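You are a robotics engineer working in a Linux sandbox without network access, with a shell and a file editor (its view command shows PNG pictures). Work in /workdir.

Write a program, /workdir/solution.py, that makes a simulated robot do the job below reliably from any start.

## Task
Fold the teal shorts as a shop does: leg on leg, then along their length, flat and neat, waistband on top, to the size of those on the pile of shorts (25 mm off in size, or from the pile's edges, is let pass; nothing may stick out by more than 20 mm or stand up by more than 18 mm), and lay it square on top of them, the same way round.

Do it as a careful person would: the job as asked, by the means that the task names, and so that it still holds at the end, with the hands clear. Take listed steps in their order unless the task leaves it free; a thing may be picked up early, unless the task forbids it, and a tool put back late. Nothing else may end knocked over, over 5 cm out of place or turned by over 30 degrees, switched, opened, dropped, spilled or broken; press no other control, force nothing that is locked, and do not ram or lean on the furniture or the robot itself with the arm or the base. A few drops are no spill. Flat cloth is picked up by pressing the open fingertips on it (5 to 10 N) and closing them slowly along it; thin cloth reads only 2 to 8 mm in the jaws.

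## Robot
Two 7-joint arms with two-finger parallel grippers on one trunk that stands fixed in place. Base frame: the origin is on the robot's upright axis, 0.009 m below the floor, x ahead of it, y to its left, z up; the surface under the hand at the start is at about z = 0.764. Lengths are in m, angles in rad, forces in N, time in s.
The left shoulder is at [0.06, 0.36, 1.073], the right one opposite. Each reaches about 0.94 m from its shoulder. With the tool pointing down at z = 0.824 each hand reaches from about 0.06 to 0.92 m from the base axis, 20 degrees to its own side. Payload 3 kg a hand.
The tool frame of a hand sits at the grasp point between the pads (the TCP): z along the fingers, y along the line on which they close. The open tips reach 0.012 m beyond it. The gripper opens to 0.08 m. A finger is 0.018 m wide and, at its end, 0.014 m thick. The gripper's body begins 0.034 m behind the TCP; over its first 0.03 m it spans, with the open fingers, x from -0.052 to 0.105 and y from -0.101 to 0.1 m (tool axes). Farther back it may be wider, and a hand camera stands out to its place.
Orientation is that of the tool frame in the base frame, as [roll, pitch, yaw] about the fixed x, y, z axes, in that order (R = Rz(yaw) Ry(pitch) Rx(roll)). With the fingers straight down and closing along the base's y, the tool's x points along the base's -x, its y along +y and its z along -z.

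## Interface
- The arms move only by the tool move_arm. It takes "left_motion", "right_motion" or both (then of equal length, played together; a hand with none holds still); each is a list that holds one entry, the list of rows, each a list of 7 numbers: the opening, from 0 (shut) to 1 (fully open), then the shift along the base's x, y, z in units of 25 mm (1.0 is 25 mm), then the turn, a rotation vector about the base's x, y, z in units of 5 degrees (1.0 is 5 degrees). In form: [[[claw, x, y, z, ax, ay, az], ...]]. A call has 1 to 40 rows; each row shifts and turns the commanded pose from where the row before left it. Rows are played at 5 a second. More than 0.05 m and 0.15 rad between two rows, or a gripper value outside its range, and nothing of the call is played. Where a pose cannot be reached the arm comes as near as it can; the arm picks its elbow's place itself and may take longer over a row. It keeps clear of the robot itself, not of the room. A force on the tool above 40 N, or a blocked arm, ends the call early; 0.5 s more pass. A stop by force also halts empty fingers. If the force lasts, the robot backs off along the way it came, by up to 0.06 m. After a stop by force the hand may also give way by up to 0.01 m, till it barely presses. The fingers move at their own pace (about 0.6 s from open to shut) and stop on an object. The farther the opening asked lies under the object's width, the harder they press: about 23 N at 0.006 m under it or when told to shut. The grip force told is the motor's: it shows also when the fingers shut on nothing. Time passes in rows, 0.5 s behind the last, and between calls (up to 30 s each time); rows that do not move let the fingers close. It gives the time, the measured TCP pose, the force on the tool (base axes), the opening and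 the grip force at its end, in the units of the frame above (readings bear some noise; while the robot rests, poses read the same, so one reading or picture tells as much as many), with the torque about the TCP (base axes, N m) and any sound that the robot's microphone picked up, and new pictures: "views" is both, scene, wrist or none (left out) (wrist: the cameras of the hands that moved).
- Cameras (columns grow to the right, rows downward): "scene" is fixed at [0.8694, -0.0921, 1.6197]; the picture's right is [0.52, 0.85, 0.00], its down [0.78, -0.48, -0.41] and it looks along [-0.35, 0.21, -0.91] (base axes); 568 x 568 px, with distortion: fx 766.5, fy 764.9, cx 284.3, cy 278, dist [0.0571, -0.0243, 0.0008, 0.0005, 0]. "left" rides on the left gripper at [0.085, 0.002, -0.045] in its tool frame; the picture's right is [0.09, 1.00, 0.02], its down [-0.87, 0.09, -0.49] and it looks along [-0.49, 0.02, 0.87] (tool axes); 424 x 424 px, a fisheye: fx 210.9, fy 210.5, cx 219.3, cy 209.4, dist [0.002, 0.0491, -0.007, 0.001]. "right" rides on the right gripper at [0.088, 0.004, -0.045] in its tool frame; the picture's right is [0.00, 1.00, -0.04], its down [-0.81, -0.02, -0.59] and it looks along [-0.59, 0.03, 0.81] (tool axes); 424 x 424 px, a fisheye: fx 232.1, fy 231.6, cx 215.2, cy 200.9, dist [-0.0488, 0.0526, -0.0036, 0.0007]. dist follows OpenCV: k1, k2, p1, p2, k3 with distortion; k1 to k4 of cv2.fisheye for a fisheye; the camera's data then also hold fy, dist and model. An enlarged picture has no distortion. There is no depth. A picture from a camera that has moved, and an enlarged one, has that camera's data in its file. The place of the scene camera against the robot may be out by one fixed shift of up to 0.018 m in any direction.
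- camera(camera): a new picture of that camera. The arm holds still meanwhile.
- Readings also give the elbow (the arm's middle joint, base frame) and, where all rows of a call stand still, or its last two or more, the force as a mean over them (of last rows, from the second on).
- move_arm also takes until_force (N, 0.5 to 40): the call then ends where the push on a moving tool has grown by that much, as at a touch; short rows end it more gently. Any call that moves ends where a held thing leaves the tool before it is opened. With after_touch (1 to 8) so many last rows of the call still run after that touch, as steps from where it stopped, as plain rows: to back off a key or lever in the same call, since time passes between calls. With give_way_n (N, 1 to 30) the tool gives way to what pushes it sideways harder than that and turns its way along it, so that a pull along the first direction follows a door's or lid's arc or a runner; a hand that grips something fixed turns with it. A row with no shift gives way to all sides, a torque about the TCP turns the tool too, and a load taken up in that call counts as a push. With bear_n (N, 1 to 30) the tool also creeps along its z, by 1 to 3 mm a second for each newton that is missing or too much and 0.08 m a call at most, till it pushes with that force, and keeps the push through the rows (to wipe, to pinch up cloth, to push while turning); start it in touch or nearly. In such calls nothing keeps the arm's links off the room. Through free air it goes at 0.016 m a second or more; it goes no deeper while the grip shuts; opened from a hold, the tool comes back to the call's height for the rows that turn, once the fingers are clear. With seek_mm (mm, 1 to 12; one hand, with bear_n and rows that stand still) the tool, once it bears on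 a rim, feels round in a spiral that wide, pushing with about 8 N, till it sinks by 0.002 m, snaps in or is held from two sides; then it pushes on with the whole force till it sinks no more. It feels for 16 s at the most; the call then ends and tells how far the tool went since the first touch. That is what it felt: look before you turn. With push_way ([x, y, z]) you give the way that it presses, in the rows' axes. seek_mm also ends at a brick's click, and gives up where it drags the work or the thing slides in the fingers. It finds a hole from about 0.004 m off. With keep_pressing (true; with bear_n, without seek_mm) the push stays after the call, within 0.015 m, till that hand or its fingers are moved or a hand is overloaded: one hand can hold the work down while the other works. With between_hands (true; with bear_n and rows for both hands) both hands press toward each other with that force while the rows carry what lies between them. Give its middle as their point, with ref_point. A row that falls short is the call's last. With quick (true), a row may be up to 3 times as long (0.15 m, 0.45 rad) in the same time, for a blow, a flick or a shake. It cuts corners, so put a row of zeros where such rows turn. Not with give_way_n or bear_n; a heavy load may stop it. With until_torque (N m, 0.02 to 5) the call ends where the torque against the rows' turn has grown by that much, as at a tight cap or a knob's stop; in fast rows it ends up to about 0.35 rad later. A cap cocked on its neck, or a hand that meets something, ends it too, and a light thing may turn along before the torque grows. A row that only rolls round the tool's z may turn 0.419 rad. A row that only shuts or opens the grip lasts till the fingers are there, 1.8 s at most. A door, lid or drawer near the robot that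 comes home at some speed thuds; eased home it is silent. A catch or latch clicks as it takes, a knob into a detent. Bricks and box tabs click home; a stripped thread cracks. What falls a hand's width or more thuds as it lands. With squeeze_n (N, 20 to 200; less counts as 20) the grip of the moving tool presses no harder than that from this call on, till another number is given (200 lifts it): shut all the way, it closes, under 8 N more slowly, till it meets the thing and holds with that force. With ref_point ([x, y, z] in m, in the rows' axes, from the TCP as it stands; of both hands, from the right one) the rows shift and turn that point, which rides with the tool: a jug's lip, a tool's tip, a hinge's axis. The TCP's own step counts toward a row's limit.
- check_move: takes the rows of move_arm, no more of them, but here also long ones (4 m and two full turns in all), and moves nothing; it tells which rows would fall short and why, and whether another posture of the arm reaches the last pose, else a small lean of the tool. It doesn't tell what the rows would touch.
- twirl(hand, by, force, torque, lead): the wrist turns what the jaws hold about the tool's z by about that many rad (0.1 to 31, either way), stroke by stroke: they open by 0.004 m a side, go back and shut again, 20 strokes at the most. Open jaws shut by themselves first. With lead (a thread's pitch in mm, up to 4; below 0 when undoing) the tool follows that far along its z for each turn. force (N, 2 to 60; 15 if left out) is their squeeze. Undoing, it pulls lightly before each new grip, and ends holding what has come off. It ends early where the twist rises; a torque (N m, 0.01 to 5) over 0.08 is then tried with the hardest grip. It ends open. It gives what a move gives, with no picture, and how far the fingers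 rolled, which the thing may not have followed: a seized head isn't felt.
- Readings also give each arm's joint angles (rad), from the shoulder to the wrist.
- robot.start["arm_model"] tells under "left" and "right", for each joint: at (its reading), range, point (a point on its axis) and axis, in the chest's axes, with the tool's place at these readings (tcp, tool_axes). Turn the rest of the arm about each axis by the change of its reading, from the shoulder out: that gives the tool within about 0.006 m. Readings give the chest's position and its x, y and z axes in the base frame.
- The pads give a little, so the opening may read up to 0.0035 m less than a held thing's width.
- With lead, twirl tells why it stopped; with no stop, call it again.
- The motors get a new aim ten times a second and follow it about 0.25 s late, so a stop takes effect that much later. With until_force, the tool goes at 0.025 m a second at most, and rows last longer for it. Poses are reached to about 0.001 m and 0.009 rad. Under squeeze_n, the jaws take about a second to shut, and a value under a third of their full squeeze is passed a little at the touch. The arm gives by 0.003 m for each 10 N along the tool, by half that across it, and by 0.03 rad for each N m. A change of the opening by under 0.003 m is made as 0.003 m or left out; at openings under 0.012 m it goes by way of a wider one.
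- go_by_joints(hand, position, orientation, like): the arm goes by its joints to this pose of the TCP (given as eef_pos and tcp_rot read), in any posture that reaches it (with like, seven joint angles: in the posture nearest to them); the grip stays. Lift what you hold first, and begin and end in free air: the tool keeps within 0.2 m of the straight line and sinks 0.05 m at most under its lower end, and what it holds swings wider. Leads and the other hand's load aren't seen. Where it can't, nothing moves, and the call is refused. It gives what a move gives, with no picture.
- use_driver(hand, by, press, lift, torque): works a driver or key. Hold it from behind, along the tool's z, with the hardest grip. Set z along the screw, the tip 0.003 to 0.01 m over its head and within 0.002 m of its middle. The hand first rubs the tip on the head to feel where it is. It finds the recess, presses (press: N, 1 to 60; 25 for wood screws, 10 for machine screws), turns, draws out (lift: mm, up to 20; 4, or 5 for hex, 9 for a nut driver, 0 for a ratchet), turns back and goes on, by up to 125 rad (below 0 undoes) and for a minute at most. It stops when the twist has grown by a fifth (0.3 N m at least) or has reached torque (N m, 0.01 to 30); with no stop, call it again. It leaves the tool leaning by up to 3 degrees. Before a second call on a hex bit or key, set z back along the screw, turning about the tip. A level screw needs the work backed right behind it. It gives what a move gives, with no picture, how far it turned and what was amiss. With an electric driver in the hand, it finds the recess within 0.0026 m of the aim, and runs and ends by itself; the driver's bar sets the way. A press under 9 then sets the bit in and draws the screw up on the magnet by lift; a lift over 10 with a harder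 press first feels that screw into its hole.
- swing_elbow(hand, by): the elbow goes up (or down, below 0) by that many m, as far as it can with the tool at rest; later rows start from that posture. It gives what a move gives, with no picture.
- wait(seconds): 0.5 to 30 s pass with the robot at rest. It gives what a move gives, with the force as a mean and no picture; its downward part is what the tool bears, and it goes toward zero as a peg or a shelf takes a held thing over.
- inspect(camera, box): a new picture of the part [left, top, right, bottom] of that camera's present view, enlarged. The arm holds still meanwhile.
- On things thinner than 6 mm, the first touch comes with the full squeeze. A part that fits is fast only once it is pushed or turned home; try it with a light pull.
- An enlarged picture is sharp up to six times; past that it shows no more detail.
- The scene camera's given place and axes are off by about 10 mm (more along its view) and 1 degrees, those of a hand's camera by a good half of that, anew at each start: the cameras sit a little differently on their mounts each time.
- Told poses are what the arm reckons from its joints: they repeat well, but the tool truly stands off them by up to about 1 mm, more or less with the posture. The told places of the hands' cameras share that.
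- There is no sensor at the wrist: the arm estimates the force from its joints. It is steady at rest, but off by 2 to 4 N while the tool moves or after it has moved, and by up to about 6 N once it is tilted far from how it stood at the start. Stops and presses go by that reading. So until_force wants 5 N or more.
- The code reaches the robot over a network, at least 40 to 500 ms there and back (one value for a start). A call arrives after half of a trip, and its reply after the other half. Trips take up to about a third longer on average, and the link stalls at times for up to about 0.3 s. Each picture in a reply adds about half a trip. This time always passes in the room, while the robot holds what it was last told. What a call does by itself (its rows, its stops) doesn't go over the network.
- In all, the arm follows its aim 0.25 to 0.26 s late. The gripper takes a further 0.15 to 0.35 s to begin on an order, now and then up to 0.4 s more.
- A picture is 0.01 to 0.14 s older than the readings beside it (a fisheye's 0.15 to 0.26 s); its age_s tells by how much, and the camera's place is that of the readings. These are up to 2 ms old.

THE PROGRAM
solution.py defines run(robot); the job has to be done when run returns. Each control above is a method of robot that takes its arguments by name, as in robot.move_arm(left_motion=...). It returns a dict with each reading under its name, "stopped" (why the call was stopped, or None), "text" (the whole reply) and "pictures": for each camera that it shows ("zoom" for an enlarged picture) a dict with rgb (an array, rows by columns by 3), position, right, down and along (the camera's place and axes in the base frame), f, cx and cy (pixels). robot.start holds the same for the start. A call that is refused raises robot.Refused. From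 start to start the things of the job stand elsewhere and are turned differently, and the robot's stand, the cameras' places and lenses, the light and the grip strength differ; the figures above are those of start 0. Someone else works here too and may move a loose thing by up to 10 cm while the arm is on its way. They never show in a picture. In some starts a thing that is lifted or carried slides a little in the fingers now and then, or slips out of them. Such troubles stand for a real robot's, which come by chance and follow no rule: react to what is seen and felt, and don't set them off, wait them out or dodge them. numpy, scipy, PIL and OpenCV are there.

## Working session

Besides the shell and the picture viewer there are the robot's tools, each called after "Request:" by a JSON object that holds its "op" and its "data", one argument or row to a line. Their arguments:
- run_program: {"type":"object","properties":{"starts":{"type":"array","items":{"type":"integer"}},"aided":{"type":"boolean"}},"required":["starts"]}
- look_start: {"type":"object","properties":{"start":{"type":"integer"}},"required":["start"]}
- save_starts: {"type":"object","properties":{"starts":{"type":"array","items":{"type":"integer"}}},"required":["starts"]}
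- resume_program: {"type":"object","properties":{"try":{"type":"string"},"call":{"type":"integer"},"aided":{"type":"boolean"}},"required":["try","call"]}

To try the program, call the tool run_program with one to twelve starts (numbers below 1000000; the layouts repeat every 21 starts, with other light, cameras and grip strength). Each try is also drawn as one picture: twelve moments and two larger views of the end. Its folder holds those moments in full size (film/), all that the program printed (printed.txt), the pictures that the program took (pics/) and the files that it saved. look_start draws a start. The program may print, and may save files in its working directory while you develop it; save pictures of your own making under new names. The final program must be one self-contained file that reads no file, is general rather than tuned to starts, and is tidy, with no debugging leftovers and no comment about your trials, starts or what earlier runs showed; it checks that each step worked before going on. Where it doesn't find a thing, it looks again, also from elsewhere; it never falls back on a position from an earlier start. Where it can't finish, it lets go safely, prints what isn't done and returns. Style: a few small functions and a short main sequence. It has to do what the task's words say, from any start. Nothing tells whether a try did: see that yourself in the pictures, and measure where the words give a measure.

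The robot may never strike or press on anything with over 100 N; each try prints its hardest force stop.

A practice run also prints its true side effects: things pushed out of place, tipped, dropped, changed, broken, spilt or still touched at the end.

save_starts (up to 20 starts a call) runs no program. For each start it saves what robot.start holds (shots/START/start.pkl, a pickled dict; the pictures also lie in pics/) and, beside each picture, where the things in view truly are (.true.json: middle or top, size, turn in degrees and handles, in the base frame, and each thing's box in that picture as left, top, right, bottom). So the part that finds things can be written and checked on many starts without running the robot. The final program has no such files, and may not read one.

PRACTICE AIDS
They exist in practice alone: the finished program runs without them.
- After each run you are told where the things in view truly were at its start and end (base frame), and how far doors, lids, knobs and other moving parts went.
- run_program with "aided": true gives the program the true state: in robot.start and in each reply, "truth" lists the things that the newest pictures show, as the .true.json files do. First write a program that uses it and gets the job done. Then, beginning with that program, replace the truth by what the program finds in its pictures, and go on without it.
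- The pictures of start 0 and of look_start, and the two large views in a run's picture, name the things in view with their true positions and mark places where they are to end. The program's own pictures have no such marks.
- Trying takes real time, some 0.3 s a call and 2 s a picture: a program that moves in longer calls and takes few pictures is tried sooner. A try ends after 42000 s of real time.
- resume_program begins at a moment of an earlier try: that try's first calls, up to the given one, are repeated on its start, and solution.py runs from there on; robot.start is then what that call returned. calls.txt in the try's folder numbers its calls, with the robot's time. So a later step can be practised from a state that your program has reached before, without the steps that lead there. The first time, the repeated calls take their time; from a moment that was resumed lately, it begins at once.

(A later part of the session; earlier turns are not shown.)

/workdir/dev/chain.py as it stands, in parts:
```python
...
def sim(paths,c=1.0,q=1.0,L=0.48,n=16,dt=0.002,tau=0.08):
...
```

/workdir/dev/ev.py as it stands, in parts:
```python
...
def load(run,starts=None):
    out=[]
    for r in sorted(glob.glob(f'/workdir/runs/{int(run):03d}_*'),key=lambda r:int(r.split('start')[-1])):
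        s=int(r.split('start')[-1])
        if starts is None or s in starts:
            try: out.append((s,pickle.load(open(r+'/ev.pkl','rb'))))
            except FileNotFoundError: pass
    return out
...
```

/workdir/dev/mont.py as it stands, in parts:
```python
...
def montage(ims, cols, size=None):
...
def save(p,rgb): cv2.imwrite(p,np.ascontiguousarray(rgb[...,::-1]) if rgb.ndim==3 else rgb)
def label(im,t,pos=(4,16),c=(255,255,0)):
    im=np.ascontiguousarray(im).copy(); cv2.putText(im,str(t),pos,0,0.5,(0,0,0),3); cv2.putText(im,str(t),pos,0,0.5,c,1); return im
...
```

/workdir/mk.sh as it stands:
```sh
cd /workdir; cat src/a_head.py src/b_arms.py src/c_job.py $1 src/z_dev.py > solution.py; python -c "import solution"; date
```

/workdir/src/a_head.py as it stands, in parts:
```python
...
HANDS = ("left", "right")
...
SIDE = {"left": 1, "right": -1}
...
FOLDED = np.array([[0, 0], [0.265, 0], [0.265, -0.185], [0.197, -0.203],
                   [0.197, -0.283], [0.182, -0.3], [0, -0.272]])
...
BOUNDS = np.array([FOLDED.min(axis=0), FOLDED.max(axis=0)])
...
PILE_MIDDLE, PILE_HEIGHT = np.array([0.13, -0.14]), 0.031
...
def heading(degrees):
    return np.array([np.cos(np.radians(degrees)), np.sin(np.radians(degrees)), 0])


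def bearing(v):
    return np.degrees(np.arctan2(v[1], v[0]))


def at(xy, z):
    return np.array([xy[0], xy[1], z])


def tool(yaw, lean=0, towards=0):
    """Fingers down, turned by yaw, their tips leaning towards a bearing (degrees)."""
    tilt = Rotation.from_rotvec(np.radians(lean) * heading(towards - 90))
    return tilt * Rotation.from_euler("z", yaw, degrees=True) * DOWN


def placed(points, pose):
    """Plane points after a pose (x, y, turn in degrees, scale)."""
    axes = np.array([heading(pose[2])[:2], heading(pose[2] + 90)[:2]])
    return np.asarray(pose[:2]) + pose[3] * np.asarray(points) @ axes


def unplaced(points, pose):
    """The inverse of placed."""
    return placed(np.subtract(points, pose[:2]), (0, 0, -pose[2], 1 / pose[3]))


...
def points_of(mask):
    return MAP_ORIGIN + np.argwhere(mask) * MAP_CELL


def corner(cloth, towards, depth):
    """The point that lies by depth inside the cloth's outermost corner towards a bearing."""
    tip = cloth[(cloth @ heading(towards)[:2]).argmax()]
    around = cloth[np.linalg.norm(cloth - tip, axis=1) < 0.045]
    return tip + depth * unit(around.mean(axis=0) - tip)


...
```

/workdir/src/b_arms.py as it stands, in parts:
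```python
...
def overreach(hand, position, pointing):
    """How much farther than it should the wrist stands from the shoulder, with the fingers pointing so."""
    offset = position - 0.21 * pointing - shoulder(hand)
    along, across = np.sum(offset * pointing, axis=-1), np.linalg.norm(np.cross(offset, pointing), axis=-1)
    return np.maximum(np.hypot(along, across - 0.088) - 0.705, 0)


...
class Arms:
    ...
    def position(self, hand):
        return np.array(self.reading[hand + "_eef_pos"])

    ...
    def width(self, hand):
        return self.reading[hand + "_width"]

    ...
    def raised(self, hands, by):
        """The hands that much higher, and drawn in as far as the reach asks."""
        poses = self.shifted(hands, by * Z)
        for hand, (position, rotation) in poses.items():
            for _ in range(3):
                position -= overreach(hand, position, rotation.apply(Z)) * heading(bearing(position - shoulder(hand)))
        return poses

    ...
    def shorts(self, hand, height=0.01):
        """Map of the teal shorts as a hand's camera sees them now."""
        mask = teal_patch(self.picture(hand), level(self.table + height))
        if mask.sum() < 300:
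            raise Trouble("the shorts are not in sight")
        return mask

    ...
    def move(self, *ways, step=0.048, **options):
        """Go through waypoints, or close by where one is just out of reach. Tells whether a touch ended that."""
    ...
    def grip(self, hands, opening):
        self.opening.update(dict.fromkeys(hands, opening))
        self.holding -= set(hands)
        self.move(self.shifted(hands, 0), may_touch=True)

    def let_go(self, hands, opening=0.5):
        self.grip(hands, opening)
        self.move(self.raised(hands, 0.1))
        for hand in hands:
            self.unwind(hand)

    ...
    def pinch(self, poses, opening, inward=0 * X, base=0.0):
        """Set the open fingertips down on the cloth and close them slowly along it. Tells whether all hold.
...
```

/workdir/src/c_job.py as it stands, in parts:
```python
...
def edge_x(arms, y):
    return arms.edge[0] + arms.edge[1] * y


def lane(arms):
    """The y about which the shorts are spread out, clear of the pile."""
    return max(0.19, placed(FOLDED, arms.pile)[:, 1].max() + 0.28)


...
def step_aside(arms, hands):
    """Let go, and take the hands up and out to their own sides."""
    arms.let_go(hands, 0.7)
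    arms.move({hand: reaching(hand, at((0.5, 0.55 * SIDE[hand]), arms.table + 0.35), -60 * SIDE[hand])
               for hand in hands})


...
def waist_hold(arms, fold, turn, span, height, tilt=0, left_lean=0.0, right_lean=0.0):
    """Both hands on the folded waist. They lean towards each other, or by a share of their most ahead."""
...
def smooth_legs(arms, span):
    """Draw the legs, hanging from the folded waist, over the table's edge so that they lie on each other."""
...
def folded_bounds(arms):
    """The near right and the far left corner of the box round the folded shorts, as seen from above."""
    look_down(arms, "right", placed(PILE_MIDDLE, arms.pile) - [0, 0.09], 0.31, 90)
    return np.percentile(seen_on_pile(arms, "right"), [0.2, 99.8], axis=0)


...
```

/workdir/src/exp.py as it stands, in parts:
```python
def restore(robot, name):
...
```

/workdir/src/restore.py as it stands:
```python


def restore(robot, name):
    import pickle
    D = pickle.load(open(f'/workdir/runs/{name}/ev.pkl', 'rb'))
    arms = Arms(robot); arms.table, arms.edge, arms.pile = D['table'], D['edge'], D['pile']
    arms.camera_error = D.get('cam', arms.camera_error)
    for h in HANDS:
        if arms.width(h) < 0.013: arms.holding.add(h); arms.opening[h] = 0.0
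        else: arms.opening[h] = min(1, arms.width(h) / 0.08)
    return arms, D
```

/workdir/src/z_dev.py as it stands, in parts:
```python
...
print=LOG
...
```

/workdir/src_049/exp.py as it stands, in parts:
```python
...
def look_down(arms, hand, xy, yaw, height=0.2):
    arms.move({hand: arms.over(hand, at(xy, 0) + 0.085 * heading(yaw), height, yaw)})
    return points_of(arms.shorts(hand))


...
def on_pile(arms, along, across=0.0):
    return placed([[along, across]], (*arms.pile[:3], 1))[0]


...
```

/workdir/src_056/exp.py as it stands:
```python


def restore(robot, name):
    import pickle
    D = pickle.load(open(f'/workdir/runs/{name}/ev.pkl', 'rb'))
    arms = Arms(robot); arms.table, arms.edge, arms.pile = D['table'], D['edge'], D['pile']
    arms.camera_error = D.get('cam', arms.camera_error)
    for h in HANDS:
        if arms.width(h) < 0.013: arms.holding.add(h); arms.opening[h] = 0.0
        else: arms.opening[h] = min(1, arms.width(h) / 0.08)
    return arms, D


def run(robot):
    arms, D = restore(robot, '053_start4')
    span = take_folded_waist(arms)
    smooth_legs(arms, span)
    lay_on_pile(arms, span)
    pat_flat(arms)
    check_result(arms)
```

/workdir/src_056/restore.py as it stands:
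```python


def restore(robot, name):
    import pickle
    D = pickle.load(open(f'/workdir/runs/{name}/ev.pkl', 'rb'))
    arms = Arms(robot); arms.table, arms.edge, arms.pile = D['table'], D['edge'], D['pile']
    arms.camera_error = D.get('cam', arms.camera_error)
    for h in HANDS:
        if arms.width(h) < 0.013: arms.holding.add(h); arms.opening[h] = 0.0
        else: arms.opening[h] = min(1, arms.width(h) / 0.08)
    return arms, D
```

View /workdir/view/a.jpg

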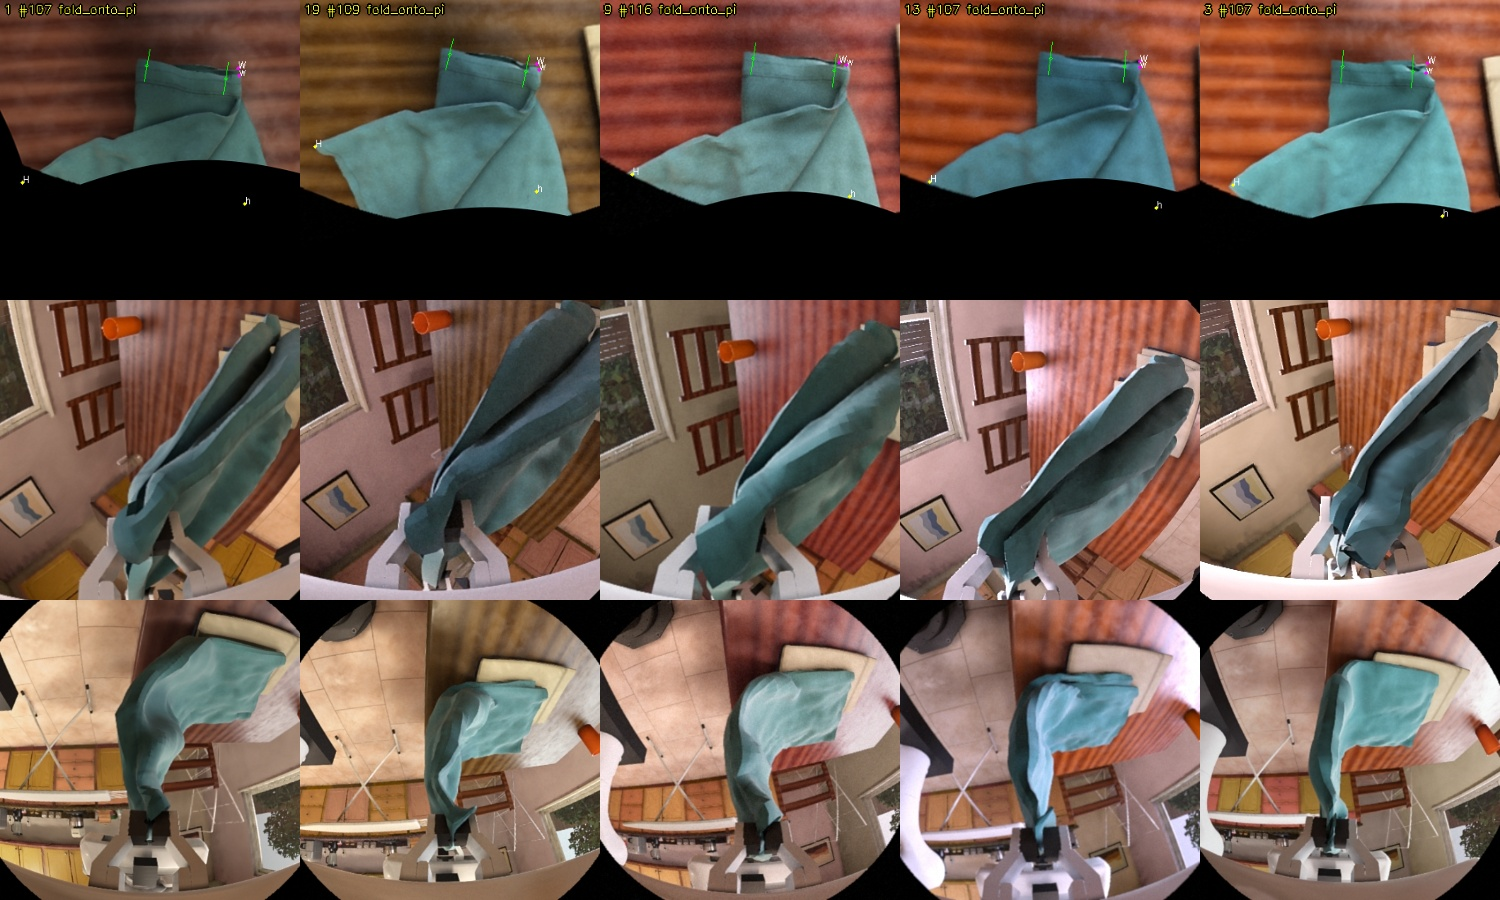

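```bash
cd /workdir && grep -n -E "take_folded|smooth" runs/058_start9/log.txt | cut -c1-70 | tail -4; cat >> src/restore.py <<'E'


def report(arms, tag):
    arms.robot.camera(camera='right')
    P = arms.pile; A = np.array([heading(0), heading(90), Z]); O = arms.position('right')
    print('T', tag, *[t + '(%4.0f %4.0f %3.0f)' % tuple(1e3 * A @ (np.array(c) - O)) for t, c in zip('HhWw', arms.robot.truth.get('teal', {}).get('own_corners', []))][:2], round(arms.width('right'), 4))
E
cat src/restore.py - > src/exp.py <<'E'


def run(robot):
    arms, D = restore(robot, '058_start9')
    span = arms.span() + 0.005
    y = lane(arms) + 0.03
    def hang(tag, *tilts, **k):
        arms.move(*[waist_hold(arms, (0.58, y), 0, span, 0.53, t, 0.3, 0.4) for t in tilts], **{'step': 0.02, **k})
        robot.wait(seconds=1)
        report(arms, tag)
    arms.move(arms.raised(HANDS, 0.14))
    hang('lifted', 6, step=0.04)
    hang('20', 20); hang('6', 6)
    hang('35', 35); hang('6', 6)
    arms.move(*[waist_hold(arms, (0.58, y + d), 0, span, 0.53, 15, 0.3, 0.4) for d in (0.0, -0.2, 0.0, -0.2, 0)], step=0.11, quick=True)
    hang('side shake', 6)
    arms.move(*[waist_hold(arms, (0.58, y), 0, span, 0.53 + d, 15, 0.5, 0.6) for d in (0.0, 0.08, 0.0, 0.08, 0, 0.08, 0)], step=0.11, quick=True)
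    hang('up shake', 6)
    smooth_legs(arms, span)
    hang('smoothed', 6)
    hang('35', 35); hang('6', 6)
E
sh mk.sh src/exp.py
```

```text
109:#121 1536|227 take_folded_waist/pinch/grip l(0.767 0.172 0.780) F5
110:#122 1567|229 fold_onto_pile/take_folded_waist/pinch l(0.766 0.172
111:#123 1675|238 fold_onto_pile/smooth_legs l(0.743 0.221 0.830) F3 w
112:#124 1724|241 fold_onto_pile/smooth_legs l(0.643 0.220 1.308) F3 w
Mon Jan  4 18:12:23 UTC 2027
```

Request:
{"op": "resume_program", "data": {
  "try": "058_start9",
  "call": 122,
  "aided": true
}}

```text
start 9: the program ran to its end; ended at 276 s after 35 calls; force stops 0; side effects: teal shorts is still touched; picture: runs/059_start9/film.png
truly, at the start (base frame, m): teal shorts middle [0.71, 0.169, 0.793], its own corners (two of the hem, then the upper outer ends) [[0.658, 0.204, 0.762], [0.688, 0.096, 0.762], [0.666, 0.077, 0.786], [0.615, 0.203, 0.765]], the middle of its top edge [0.709, 0.083, 0.806], 19% lying open; folded beige shorts middle [0.725, -0.24, 0.784]; folded blue shorts middle [0.721, -0.246, 0.768]
truly, at the end (base frame, m): teal shorts middle [0.58, 0.103, 1.056], its own corners (two of the hem, then the upper outer ends) [[0.512, 0.026, 0.819], [0.596, 0.009, 0.798], [0.58, 0.058, 1.282], [0.584, 0.049, 1.297]], the middle of its top edge [0.581, 0.228, 1.296], 9% lying open
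```

```bash
cd /workdir && grep -v '^#' runs/059_start9/log.txt; grep -E 'reach|stop' runs/059_start9/log.txt | cut -c1-300 | head -5
```

```text
T lifted H( -56  -16 -464) h(  28  -76 -464) 0.006
T 20 H( -63   -6 -462) h(  30  -10 -471) 0.006
T 6 H( -62  -15 -463) h(  20  -78 -464) 0.006
T 35 H( -48   58 -451) h(  56   55 -463) 0.006
T 6 H( -53  -17 -464) h(  27  -79 -464) 0.006
T side shake H( -67  -10 -463) h(  44  -68 -468) 0.006
T up shake H( -64  -18 -464) h(  30  -73 -469) 0.006
T smoothed H( -60  -45 -462) h(  33  -43 -483) 0.006
T 35 H( -87   63 -446) h(  39   76 -472) 0.005
T 6 H( -64  -42 -461) h(  16  -56 -482) 0.006
```

```bash
cd /workdir && cat src/restore.py - > src/exp.py <<'E'


def run(robot):
    arms, D = restore(robot, '058_start9')
    span = arms.span() + 0.005
    y = lane(arms) + 0.03; edge = edge_x(arms, y - 0.1)
    def shot():
        for c in ('scene', 'left', 'right'): robot.camera(camera=c)
    arms.move(arms.raised(HANDS, 0.14), waist_hold(arms, (0.6, y), 0, span, 0.53, 6))
    arms.move(waist_hold(arms, (0.52, y - 0.05), 0, span, 0.53, 6, -0.3, -0.5))
    robot.wait(seconds=1); shot()
    arms.move(*[waist_hold(arms, (edge + x, y), 0, span, *rest) for x, *rest in [(-0.07, 0.52, 6), (-0.07, 0.09, 0), (0.16, 0.07, 0), (0.28, 0.07, 0, 0.3, 0.4), (0.38, 0.04, 0, 0.5, 0.6)]], step=0.04)
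    arms.let_go(HANDS); step_aside(arms, HANDS)
    robot.camera(camera='scene')
E
sh mk.sh src/exp.py; cat > dev/pics.py <<'E'
"all pictures of a try: pics.py RUN cols size [regex]"
import sys; sys.path[:0]=['/workdir/dev','/workdir']
from ev import *
n=int(sys.argv[3]); ims=[]
for s,D in load(sys.argv[1]):
    ims+=[label(cv2.resize(e[4]['rgb'],(n,n)),f'{s} #{e[1]}') for e in D['ev'] if e[0]=='pic' and re.search(sys.argv[4] if len(sys.argv)>4 else '',e[2]+':'+e[3])]
save('/workdir/view/a.jpg',montage(ims,int(sys.argv[2])))
E
```

```text
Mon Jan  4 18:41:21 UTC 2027
```

Request:
{"op": "resume_program", "data": {
  "try": "058_start9",
  "call": 122,
  "aided": true
}}

```text
start 9: the program ran to its end; ended at 252 s after 13 calls; force stops 0; side effects: none; picture: runs/060_start9/film.png
truly, at the start (base frame, m): teal shorts middle [0.71, 0.169, 0.793], its own corners (two of the hem, then the upper outer ends) [[0.658, 0.204, 0.762], [0.688, 0.096, 0.762], [0.666, 0.077, 0.786], [0.615, 0.203, 0.765]], the middle of its top edge [0.709, 0.083, 0.806], 19% lying open; folded beige shorts middle [0.725, -0.24, 0.784]; folded blue shorts middle [0.721, -0.246, 0.768]
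truly, at the end (base frame, m): teal shorts middle [0.641, 0.085, 0.763], its own corners (two of the hem, then the upper outer ends) [[0.435, -0.076, 0.721], [0.466, -0.051, 0.694], [0.868, 0.059, 0.778], [0.868, 0.051, 0.794]], the middle of its top edge [0.863, 0.224, 0.777], 44% lying open
```

```bash
cd /workdir && grep -v '^#' runs/060_start9/log.txt; python dev/pics.py 60 4 400
```

```text
(no output)
```

View /workdir/view/a.jpg

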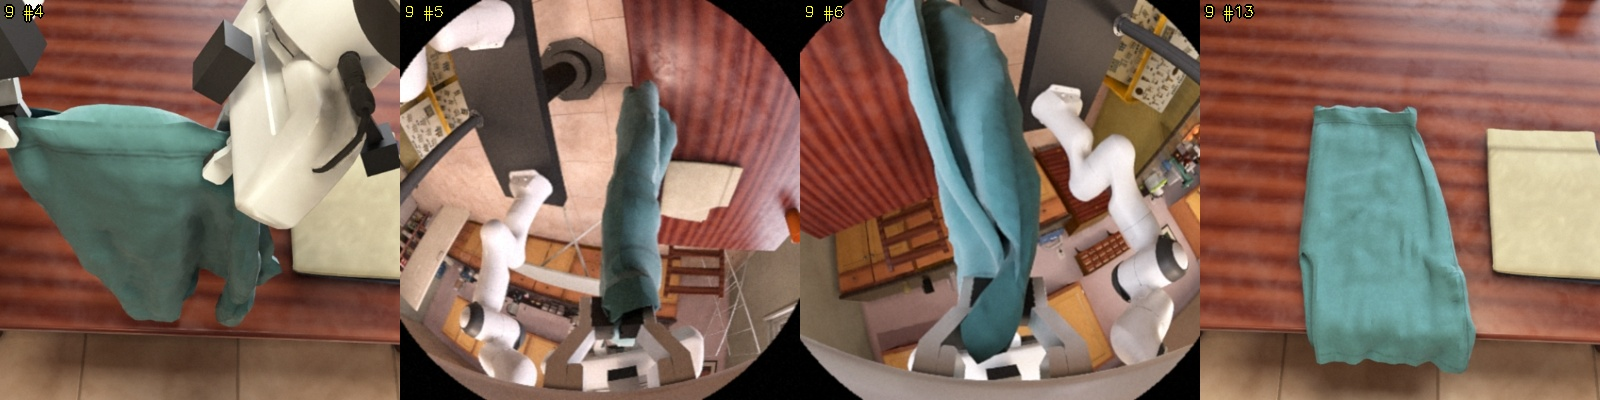

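```bash
cd /workdir && cp -r src src_058 && cat src/restore.py - > src/exp.py <<'E'


def report2(arms, tag, cams=('scene',)):
    for c in cams: arms.robot.camera(camera=c)
    P = arms.pile; A = np.array([heading(P[2]), heading(P[2] + 90), Z]); O = at(P, arms.table + 0.031)
    print('T', tag, *[t + '(%4.0f %4.0f %3.0f)' % tuple(1e3 * A @ (np.array(c) - O)) for t, c in zip('HhWw', arms.robot.truth.get('teal', {}).get('own_corners', []))], round(arms.width('left'), 4), round(arms.width('right'), 4))


def fold_hold(arms, fold, turn, span, height, left_lean=0.0, right_lean=0.0):
    left = at(fold, arms.table + height)
    return {"left": (left, tool(turn - 90, left_lean, -30)), "right": (left - span * heading(turn + 90), tool(turn + 90, right_lean, turn))}


def run(robot):
    arms, D = restore(robot, '058_start9')
    look_down(arms, "left", (0.64, 0.1), 0.3, 0)
    cloth = points_of(arms.shorts("left"))
    fold = corner(cloth, 35, 0)
    ring = cloth[abs(np.linalg.norm(cloth - fold, axis=1) - 0.24) < 0.003]
    turn = bearing(fold - corner(ring, 90, 0))
    pose = (*fold, turn, 1); own = unplaced(cloth, pose)
    line = own[abs(own[:, 0] + 0.262) < 0.015]
    lo, hi = np.percentile(line[:, 1], [1, 99])
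    print('turn', turn, lo, hi)
    spots = {"left": placed([-0.262, hi - 0.015], pose), "right": placed([-0.262, lo + 0.02], pose)}
    poses = {h: (at(spots[h], arms.table + 0.15), tool(turn - 90 * SIDE[h])) for h in HANDS}
    arms.move({"left": poses["left"]})
    print(arms.pinch(poses, 0.6, base=0.002))
    report2(arms, 'pinched')
    span = arms.span()
    arms.move(arms.raised(HANDS, 0.29))
    report2(arms, 'lifted', ('scene', 'right'))
    def go(path, **k):
        arms.move(*[fold_hold(arms, on_pile(arms, s, -0.015), arms.pile[2], span, PILE_HEIGHT + h, *r) for s, h, *r in path], **{'step': 0.035, **k})
    go([(0.02, 0.28, 40, 30)])
    robot.wait(seconds=1)
    go([(0.19, 0.28, 55, 35), (0.2, 0.24, 55, 35), (0.17, 0.15, 50, 30), (0.1, 0.13, 40, 30)], step=0.1, quick=True)
    report2(arms, 'landed', ('scene', 'right'))
    go([(0.05, 0.08, 30, 30), (0.015, 0.03, 30, 30)], step=0.02)
    report2(arms, 'down')
    arms.grip(HANDS, 0.4)
    go([(-0.02, 0.06, 30, 30), (-0.02, 0.15, 30, 30)])
    step_aside(arms, HANDS)
    report2(arms, 'end')
    print(folded_bounds(arms) - BOUNDS)
E
sh mk.sh src/exp.py; tail -2 runs/060_start9/calls.txt
```

```text
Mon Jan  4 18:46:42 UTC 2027
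134 251.3 s move_arm
135 251.5 s camera
```

Request:
{"op": "resume_program", "data": {
  "try": "060_start9",
  "call": 135,
  "aided": true
}}

```text
start 9: the program ran to its end; ended at 296 s after 27 calls; force stops 0; side effects: none; picture: runs/061_start9/film.png
truly, at the start (base frame, m): teal shorts middle [0.71, 0.169, 0.793], its own corners (two of the hem, then the upper outer ends) [[0.658, 0.204, 0.762], [0.688, 0.096, 0.762], [0.666, 0.077, 0.786], [0.615, 0.203, 0.765]], the middle of its top edge [0.709, 0.083, 0.806], 19% lying open; folded beige shorts middle [0.725, -0.24, 0.784]; folded blue shorts middle [0.721, -0.246, 0.768]
truly, at the end (base frame, m): teal shorts middle [0.734, -0.158, 0.802], its own corners (two of the hem, then the upper outer ends) [[0.823, -0.37, 0.797], [0.669, -0.015, 0.762], [0.735, -0.087, 0.762], [0.863, -0.261, 0.818]], the middle of its top edge [0.851, -0.097, 0.816], 35% lying open; folded beige shorts middle [0.725, -0.24, 0.783]; folded blue shorts middle [0.721, -0.246, 0.768]
```

```bash
cd /workdir && grep -v '^#' runs/061_start9/log.txt; grep pinch runs/061_start9/log.txt | cut -c1-200; python dev/pics.py 61 5 320
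```

```text
turn 4.289 -0.252 -0.001
True
T pinched H(-153   52 -59) h(-124   72 -92) W( 278  151 -13) w( 270  139   2) 0.004 0.004
T lifted H(  27   45  80) h( -79  334 -23) W(  53  257 -27) w(  84  147  43) 0.004 0.004
T landed H( 236 -265 -11) h(  89   88 -18) W( 146   17 -30) w( 302 -170 -13) 0.004 0.004
T down H( 210 -271   8) h(  83   93 -30) W( 144   16 -30) w( 257 -164  27) 0.005 0.004
T end H( 211 -272   5) h(  83   93 -30) W( 144   16 -30) w( 259 -167  26) 0.056 0.056
[[0.007, 0.016], [0.016, 0.098]]
#4 11|262 pinch l(0.610 0.188 0.800) F2 w48.3 r(0.625 -0.026 0.799) F2 w48.6  
#5 20|263 pinch l(0.611 0.189 0.778) F5 w47.9 r(0.626 -0.025 0.778) F9 w48.6  
#6 69|270 pinch l(0.611 0.189 0.778) F5 w10.1 r(0.627 -0.024 0.779) F6 w3.8  
#7 74|271 pinch/grip l(0.611 0.189 0.778) F5 w10.1 r(0.627 -0.024 0.779) F6 w3.8  
#8 82|272 pinch l(0.610 0.189 0.792) F1 w4.2 r(0.626 -0.025 0.791) F1 w3.8  
T pinched H(-153   52 -59) h(-124   72 -92) W( 278  151 -13) w( 270  139   2) 0.004 0.004
```

View /workdir/view/a.jpg

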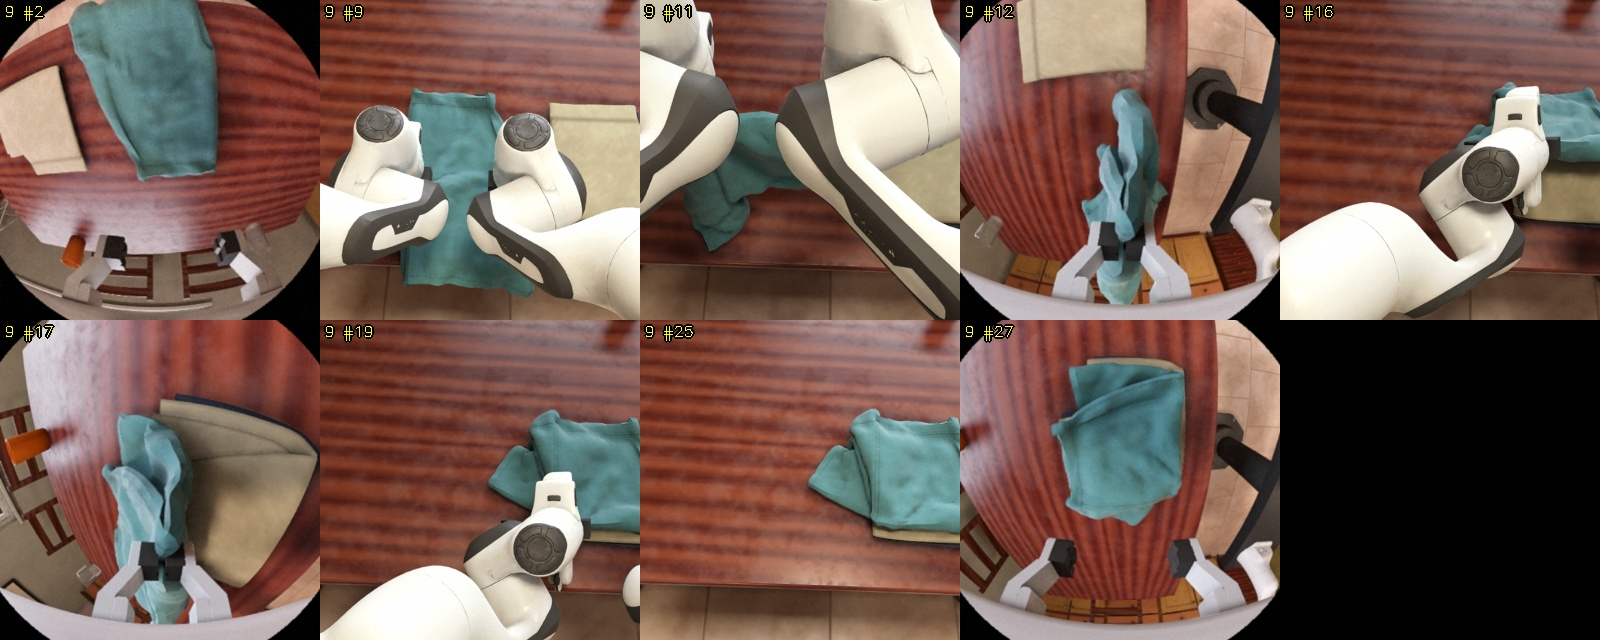

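```bash
cd /workdir && sed -i 's/hi - 0.015\]/hi - 0.018]/; s/lo + 0.02\]/lo + 0.032]/; s/arms.pinch(poses, 0.6, base=0.002)/arms.pinch(poses, 0.95, base=0.001)/' src/exp.py && sh mk.sh src/exp.py
```

```text
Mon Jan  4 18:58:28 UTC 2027
```

Request:
{"op": "resume_program", "data": {
  "try": "060_start9",
  "call": 135,
  "aided": true
}}

```text
start 9: the program ran to its end; ended at 301 s after 27 calls; force stops 0; side effects: none; picture: runs/062_start9/film.png
truly, at the start (base frame, m): teal shorts middle [0.71, 0.169, 0.793], its own corners (two of the hem, then the upper outer ends) [[0.658, 0.204, 0.762], [0.688, 0.096, 0.762], [0.666, 0.077, 0.786], [0.615, 0.203, 0.765]], the middle of its top edge [0.709, 0.083, 0.806], 19% lying open; folded beige shorts middle [0.725, -0.24, 0.784]; folded blue shorts middle [0.721, -0.246, 0.768]
truly, at the end (base frame, m): teal shorts middle [0.71, -0.217, 0.802], its own corners (two of the hem, then the upper outer ends) [[0.796, -0.365, 0.793], [0.812, -0.355, 0.807], [0.855, -0.243, 0.808], [0.853, -0.26, 0.811]], the middle of its top edge [0.84, -0.087, 0.805], 30% lying open; folded beige shorts middle [0.725, -0.24, 0.783]; folded blue shorts middle [0.721, -0.246, 0.768]
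```

```bash
cd /workdir && R=$(ls runs | tail -1); echo $R; grep -v '^#' runs/$R/log.txt; grep '^#.*pinch' runs/$R/log.txt | cut -c1-200; python dev/pics.py ${R%%_*} 5 320
```

```text
062_start9
turn 3.576 -0.254 -0.004
True
T pinched H(-142   44 -18) h(-133   66 -60) W( 258  150 -14) w( 255  142   1) 0.008 0.008
T lifted H(   6   44 101) h(  57   56  89) W(  62  160  46) w(  84  145  56) 0.008 0.008
T landed H( 194 -261   1) h( 227 -251  10) W( 288 -143  -9) w( 287 -160  -2) 0.008 0.008
T down H( 184 -265   2) h( 199 -257  17) W( 251 -148  17) w( 247 -165  20) 0.008 0.008
T end H( 185 -265   1) h( 201 -257  15) W( 252 -148  16) w( 249 -165  19) 0.056 0.056
[[-0.011, 0.017], [-0.006, 0.018]]
#4 9|262 pinch l(0.610 0.186 0.799) F2 w76.3 r(0.621 -0.014 0.800) F2 w76.6  
#5 24|264 pinch l(0.610 0.186 0.777) F6 w75.9 r(0.623 -0.012 0.778) F8 w75.2  
#6 124|274 pinch l(0.611 0.185 0.779) F8 w8.4 r(0.623 -0.012 0.779) F7 w9.1  
#7 135|274 pinch/grip l(0.611 0.185 0.779) F8 w8.4 r(0.623 -0.012 0.779) F7 w9.1  
#8 153|276 pinch l(0.610 0.187 0.790) F0 w7.7 r(0.622 -0.013 0.790) F2 w8.4  
```

View /workdir/view/a.jpg

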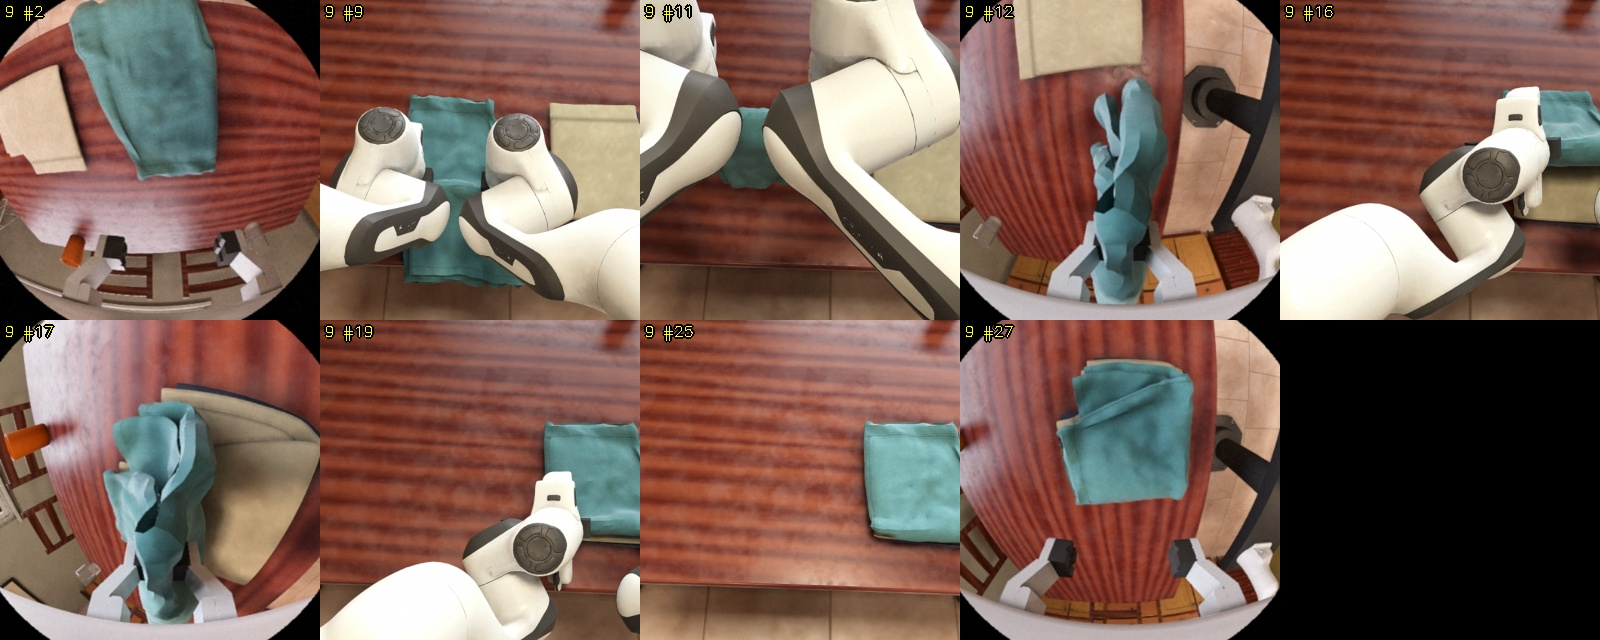

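```bash
cd /workdir && python - <<'E'
import sys,glob,pickle; sys.path[:0]=['/workdir/dev','/workdir']
import numpy as np, solution as S
piles=pickle.load(open('dev/piles.pkl','rb'))
for r in sorted(glob.glob('runs/058_start*/ev.pkl')):
    s=int(r.split('start')[-1].split('/')[0])%21; D=pickle.load(open(r,'rb')); piles[s]=(D['table'],D['edge'],D['pile'])
pickle.dump(piles,open('dev/piles.pkl','wb'))
class A: pass
for s in sorted(piles):
    a=A(); a.table,a.edge,a.pile=piles[s]
    P=S.placed(S.FOLDED[:2],a.pile); y=max(P[0,1]+0.30,P[1,1]+0.23); out=[]
    for yy in (S.lane(a)+0.03,y):
      e=max(S.edge_x(a,yy-0.02),S.edge_x(a,yy-0.22))
      for x in np.arange(0.5,0,-0.005):
        p=S.waist_hold(a,(e+x,yy),0,0.147,0.055,0,0.6,1)
        if abs(p['left'][0][0]-e-x)<1e-4: break
      out.append('y %.2f edge %.3f max %.3f'%(yy,e,x))
    print(s,'slope %.2f'%a.edge[1],*out)
E
```

```text
0 slope -0.12 y 0.22 edge 0.483 max 0.365 y 0.19 edge 0.487 max 0.375
1 slope -0.09 y 0.22 edge 0.455 max 0.385 y 0.10 edge 0.466 max 0.430
2 slope -0.03 y 0.26 edge 0.475 max 0.345 y 0.21 edge 0.476 max 0.375
3 slope -0.04 y 0.23 edge 0.449 max 0.390 y 0.20 edge 0.450 max 0.410
4 slope -0.09 y 0.33 edge 0.465 max 0.295 y 0.29 edge 0.469 max 0.325
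5 slope 0.07 y 0.23 edge 0.449 max 0.385 y 0.22 edge 0.448 max 0.395
6 slope -0.06 y 0.22 edge 0.473 max 0.370 y 0.16 edge 0.476 max 0.395
7 slope -0.12 y 0.24 edge 0.471 max 0.355 y 0.23 edge 0.473 max 0.365
8 slope 0.04 y 0.26 edge 0.467 max 0.350 y 0.25 edge 0.466 max 0.360
9 slope -0.08 y 0.22 edge 0.472 max 0.375 y 0.19 edge 0.475 max 0.390
10 slope -0.08 y 0.31 edge 0.489 max 0.295 y 0.25 edge 0.493 max 0.325
11 slope -0.03 y 0.29 edge 0.474 max 0.330 y 0.24 edge 0.475 max 0.360
12 slope -0.05 y 0.34 edge 0.420 max 0.340 y 0.29 edge 0.423 max 0.375
13 slope 0.02 y 0.22 edge 0.463 max 0.380 y 0.20 edge 0.463 max 0.390
14 slope -0.08 y 0.33 edge 0.448 max 0.310 y 0.31 edge 0.449 max 0.330
15 slope -0.12 y 0.23 edge 0.503 max 0.330 y 0.19 edge 0.509 max 0.350
16 slope -0.02 y 0.22 edge 0.498 max 0.345 y 0.15 edge 0.499 max 0.375
17 slope -0.12 y 0.32 edge 0.503 max 0.265 y 0.28 edge 0.508 max 0.290
18 slope 0.08 y 0.22 edge 0.486 max 0.355 y 0.21 edge 0.485 max 0.360
19 slope -0.08 y 0.24 edge 0.485 max 0.345 y 0.18 edge 0.489 max 0.375
20 slope -0.07 y 0.27 edge 0.498 max 0.315 y 0.22 edge 0.502 max 0.340
```

```bash
cd /workdir && cat dev/sides.py; sed -n 1,12p dev/top.py; grep -n -B1 -A8 "side" src_049/z_dev.py src_049/c_job.py | grep -i -E "DEV|def side_v|side_view" | head; python - <<'E'
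import sys; sys.path[:0]=['/workdir/dev','/workdir']
from ev import *
D=load(62)[0][1]; print([e for e in D['ev'] if e[0]=='pic'][-1][5])
E
```

```text
import sys,glob,os; sys.path.insert(0,'/workdir/dev')
from mont import *
run=sorted(glob.glob('/workdir/runs/*'))[-1]
fs=sorted(glob.glob(run+'/s*.png'))
save('/workdir/view/b.jpg',montage([cv2.imread(f)[...,::-1] for f in fs],min(2,len(fs))))
import sys,glob,os; sys.path.insert(0,'/workdir/dev')
from mont import *; from lib import *
run=sys.argv[1]
run=sorted(glob.glob('/workdir/runs/*'),key=os.path.getmtime)[-1] if run=='last' else glob.glob(f'/workdir/runs/{int(run):03d}_*')[0]
z=float(sys.argv[2]); x=eval(sys.argv[3]); y=eval(sys.argv[4]); res=float(sys.argv[5])
ims=[]
for c in sys.argv[6:]:
    f=sorted(glob.glob(run+f'/pics/*{c}.png'))[-1]
    ims.append(grid(ortho(loadpic(f),z,x,y,res),x,y,res,0.05))
save('/workdir/view/b.jpg',montage(ims,len(ims)))
src_049/c_job.py-225-    print("too far", too_far)  # DEV
src_049/c_job.py-290-    arms.picture("right")  # DEV
src_049/c_job.py-292-    arms.picture("left"), arms.picture("right")  # DEV
{'teal': {'name': 'teal shorts', 'centre': [0.71, -0.217, 0.802], 'corners': [[0.6, -0.098, 0.817], [0.613, -0.366, 0.822], [0.796, -0.379, 0.795], [0.844, -0.075, 0.795]], 'top_z': 0.829, 'own_corners': [[0.796, -0.365, 0.793], [0.812, -0.355, 0.807], [0.855, -0.243, 0.808], [0.853, -0.26, 0.811]], 'lies_open': 0.3, 'neck': [0.84, -0.087, 0.805]}, 'beige': {'name': 'folded beige shorts', 'centre': [0.725, -0.24, 0.783], 'corners': [[0.587, -0.111, 0.789], [0.606, -0.382, 0.785], [0.799, -0.393, 0.791], [0.845, -0.088, 0.773]], 'top_z': 0.792}, 'blue': {'name': 'folded blue shorts', 'centre': [0.721, -0.246, 0.768], 'corners': [[0.596, -0.382, 0.761], [0.787, -0.402, 0.776], [0.854, -0.101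, 0.774], [0.589, -0.112, 0.774]], 'top_z': 0.776}}
```

```bash
cd /workdir && cat > /tmp/o.py <<'E'
import sys; sys.path[:0]=['/workdir/dev']
from chain import *
import itertools
np.set_printoptions(linewidth=200,suppress=True)
PS=((1,1,.175),(1,1,.235),(2,0,.175),(2,0,.235),(.3,.3,.175),(.3,.3,.235))
t=[[(.02,.28),(.105,.28),(.19,.28),(.2,.24),(.17,.15),(.1,.13)]]
print('test',[np.round(sim(t,*p,n=10)[0],2) for p in PS])
for pump,step,nr in ((0,.1,2),(0,.12,2),(0,.1,3),(1,.06,2),(1,.08,2),(1,.1,2)):
    fw=[(.15-step*k,.28) for k in range(nr,-1,-1)]; pre=fw
    for _ in range(pump): pre=(fw[::-1][:-1]+pre)
    c=[]
    for h1,h2,x1 in itertools.product((.28,.26,.24,.22,.2),(.2,.17,.15,.13),(0,1,2)):
        xs=[(.17,.17,.1),(.16,.13,.08),(.18,.16,.1)][x1]
        c.append(pre+[(xs[0],h1),(xs[1],max(h2,h1-.11)),(xs[2],.12)])
    R=[sim(c,*p,n=10) for p in PS]
    sc=np.min([r[0]-r[1]-p[2] for r,p in zip(R,PS)],axis=0)
    for k in np.argsort(-sc)[:2]: print(pump,step,nr,np.round(c[k][-3:],2).tolist(),np.round([r[0][k] for r in R],2),np.round(max(r[1][k] for r in R),2),np.round([r[2][k] for r in R],2))
E
python /tmp/o.py; python - <<'E'
import sys,pickle; sys.path[:0]=['/workdir/dev','/workdir']
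import numpy as np, solution as S
piles=pickle.load(open('/workdir/dev/piles.pkl','rb'))
class A: pass
out=[]
for s in sorted(piles):
    a=A(); a.table,a.edge,a.pile=piles[s]
    for x in np.arange(0.5,0,-0.005):
        p=S.at(S.on_pile(a,x,-0.03),a.table+0.031+0.27)
        if S.overreach('left',p,S.tool(0,58,-33).apply(S.Z))==0: break
    out.append(f'{s}:{x:.2f}')
print(*out)
E
```

```text
test [array([0.16]), array([0.26]), array([0.17]), array([0.25]), array([0.15]), array([0.25])]
0 0.1 2 [[0.17, 0.26], [0.17, 0.15], [0.1, 0.12]] [0.17 0.25 0.18 0.25 0.16 0.26] 0.0 [0.24 0.26 0.24 0.25 0.26 0.29]
0 0.1 2 [[0.17, 0.26], [0.17, 0.15], [0.1, 0.12]] [0.17 0.25 0.18 0.25 0.16 0.26] 0.0 [0.24 0.26 0.24 0.25 0.26 0.29]
0 0.12 2 [[0.17, 0.24], [0.17, 0.13], [0.1, 0.12]] [0.19 0.27 0.19 0.26 0.18 0.27] 0.0 [0.25 0.27 0.25 0.26 0.27 0.31]
0 0.12 2 [[0.18, 0.24], [0.16, 0.13], [0.1, 0.12]] [0.18 0.26 0.18 0.25 0.16 0.26] 0.0 [0.26 0.27 0.25 0.26 0.28 0.31]
0 0.1 3 [[0.18, 0.24], [0.16, 0.13], [0.1, 0.12]] [0.18 0.22 0.18 0.23 0.16 0.25] 0.0 [0.2  0.24 0.2  0.24 0.2  0.26]
0 0.1 3 [[0.18, 0.22], [0.16, 0.13], [0.1, 0.12]] [0.18 0.22 0.18 0.22 0.16 0.25] 0.0 [0.2  0.24 0.2  0.23 0.21 0.26]
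1 0.06 2 [[0.17, 0.26], [0.17, 0.15], [0.1, 0.12]] [0.17 0.22 0.18 0.24 0.15 0.25] 0.0 [0.24 0.26 0.23 0.25 0.26 0.3 ]
1 0.06 2 [[0.17, 0.26], [0.17, 0.15], [0.1, 0.12]] [0.17 0.22 0.18 0.24 0.15 0.25] 0.0 [0.24 0.26 0.23 0.25 0.26 0.3 ]
1 0.08 2 [[0.17, 0.24], [0.17, 0.13], [0.1, 0.12]] [0.19 0.27 0.19 0.26 0.17 0.25] 0.0 [0.26 0.28 0.25 0.26 0.29 0.33]
1 0.08 2 [[0.17, 0.24], [0.17, 0.15], [0.1, 0.12]] [0.17 0.26 0.18 0.26 0.15 0.24] 0.0 [0.26 0.28 0.25 0.27 0.29 0.33]
1 0.1 2 [[0.17, 0.22], [0.17, 0.13], [0.1, 0.12]] [0.19 0.27 0.19 0.27 0.16 0.25] 0.0 [0.27 0.28 0.27 0.28 0.31 0.35]
1 0.1 2 [[0.17, 0.24], [0.17, 0.13], [0.1, 0.12]] [0.18 0.27 0.19 0.27 0.15 0.24] 0.0 [0.28 0.31 0.27 0.3  0.31 0.35]
0:0.25 1:0.29 2:0.30 3:0.33 4:0.33 5:0.31 6:0.30 7:0.28 8:0.31 9:0.26 10:0.31 11:0.32 12:0.42 13:0.30 14:0.33 15:0.24 16:0.27 17:0.31 18:0.28 19:0.27 20:0.28
```

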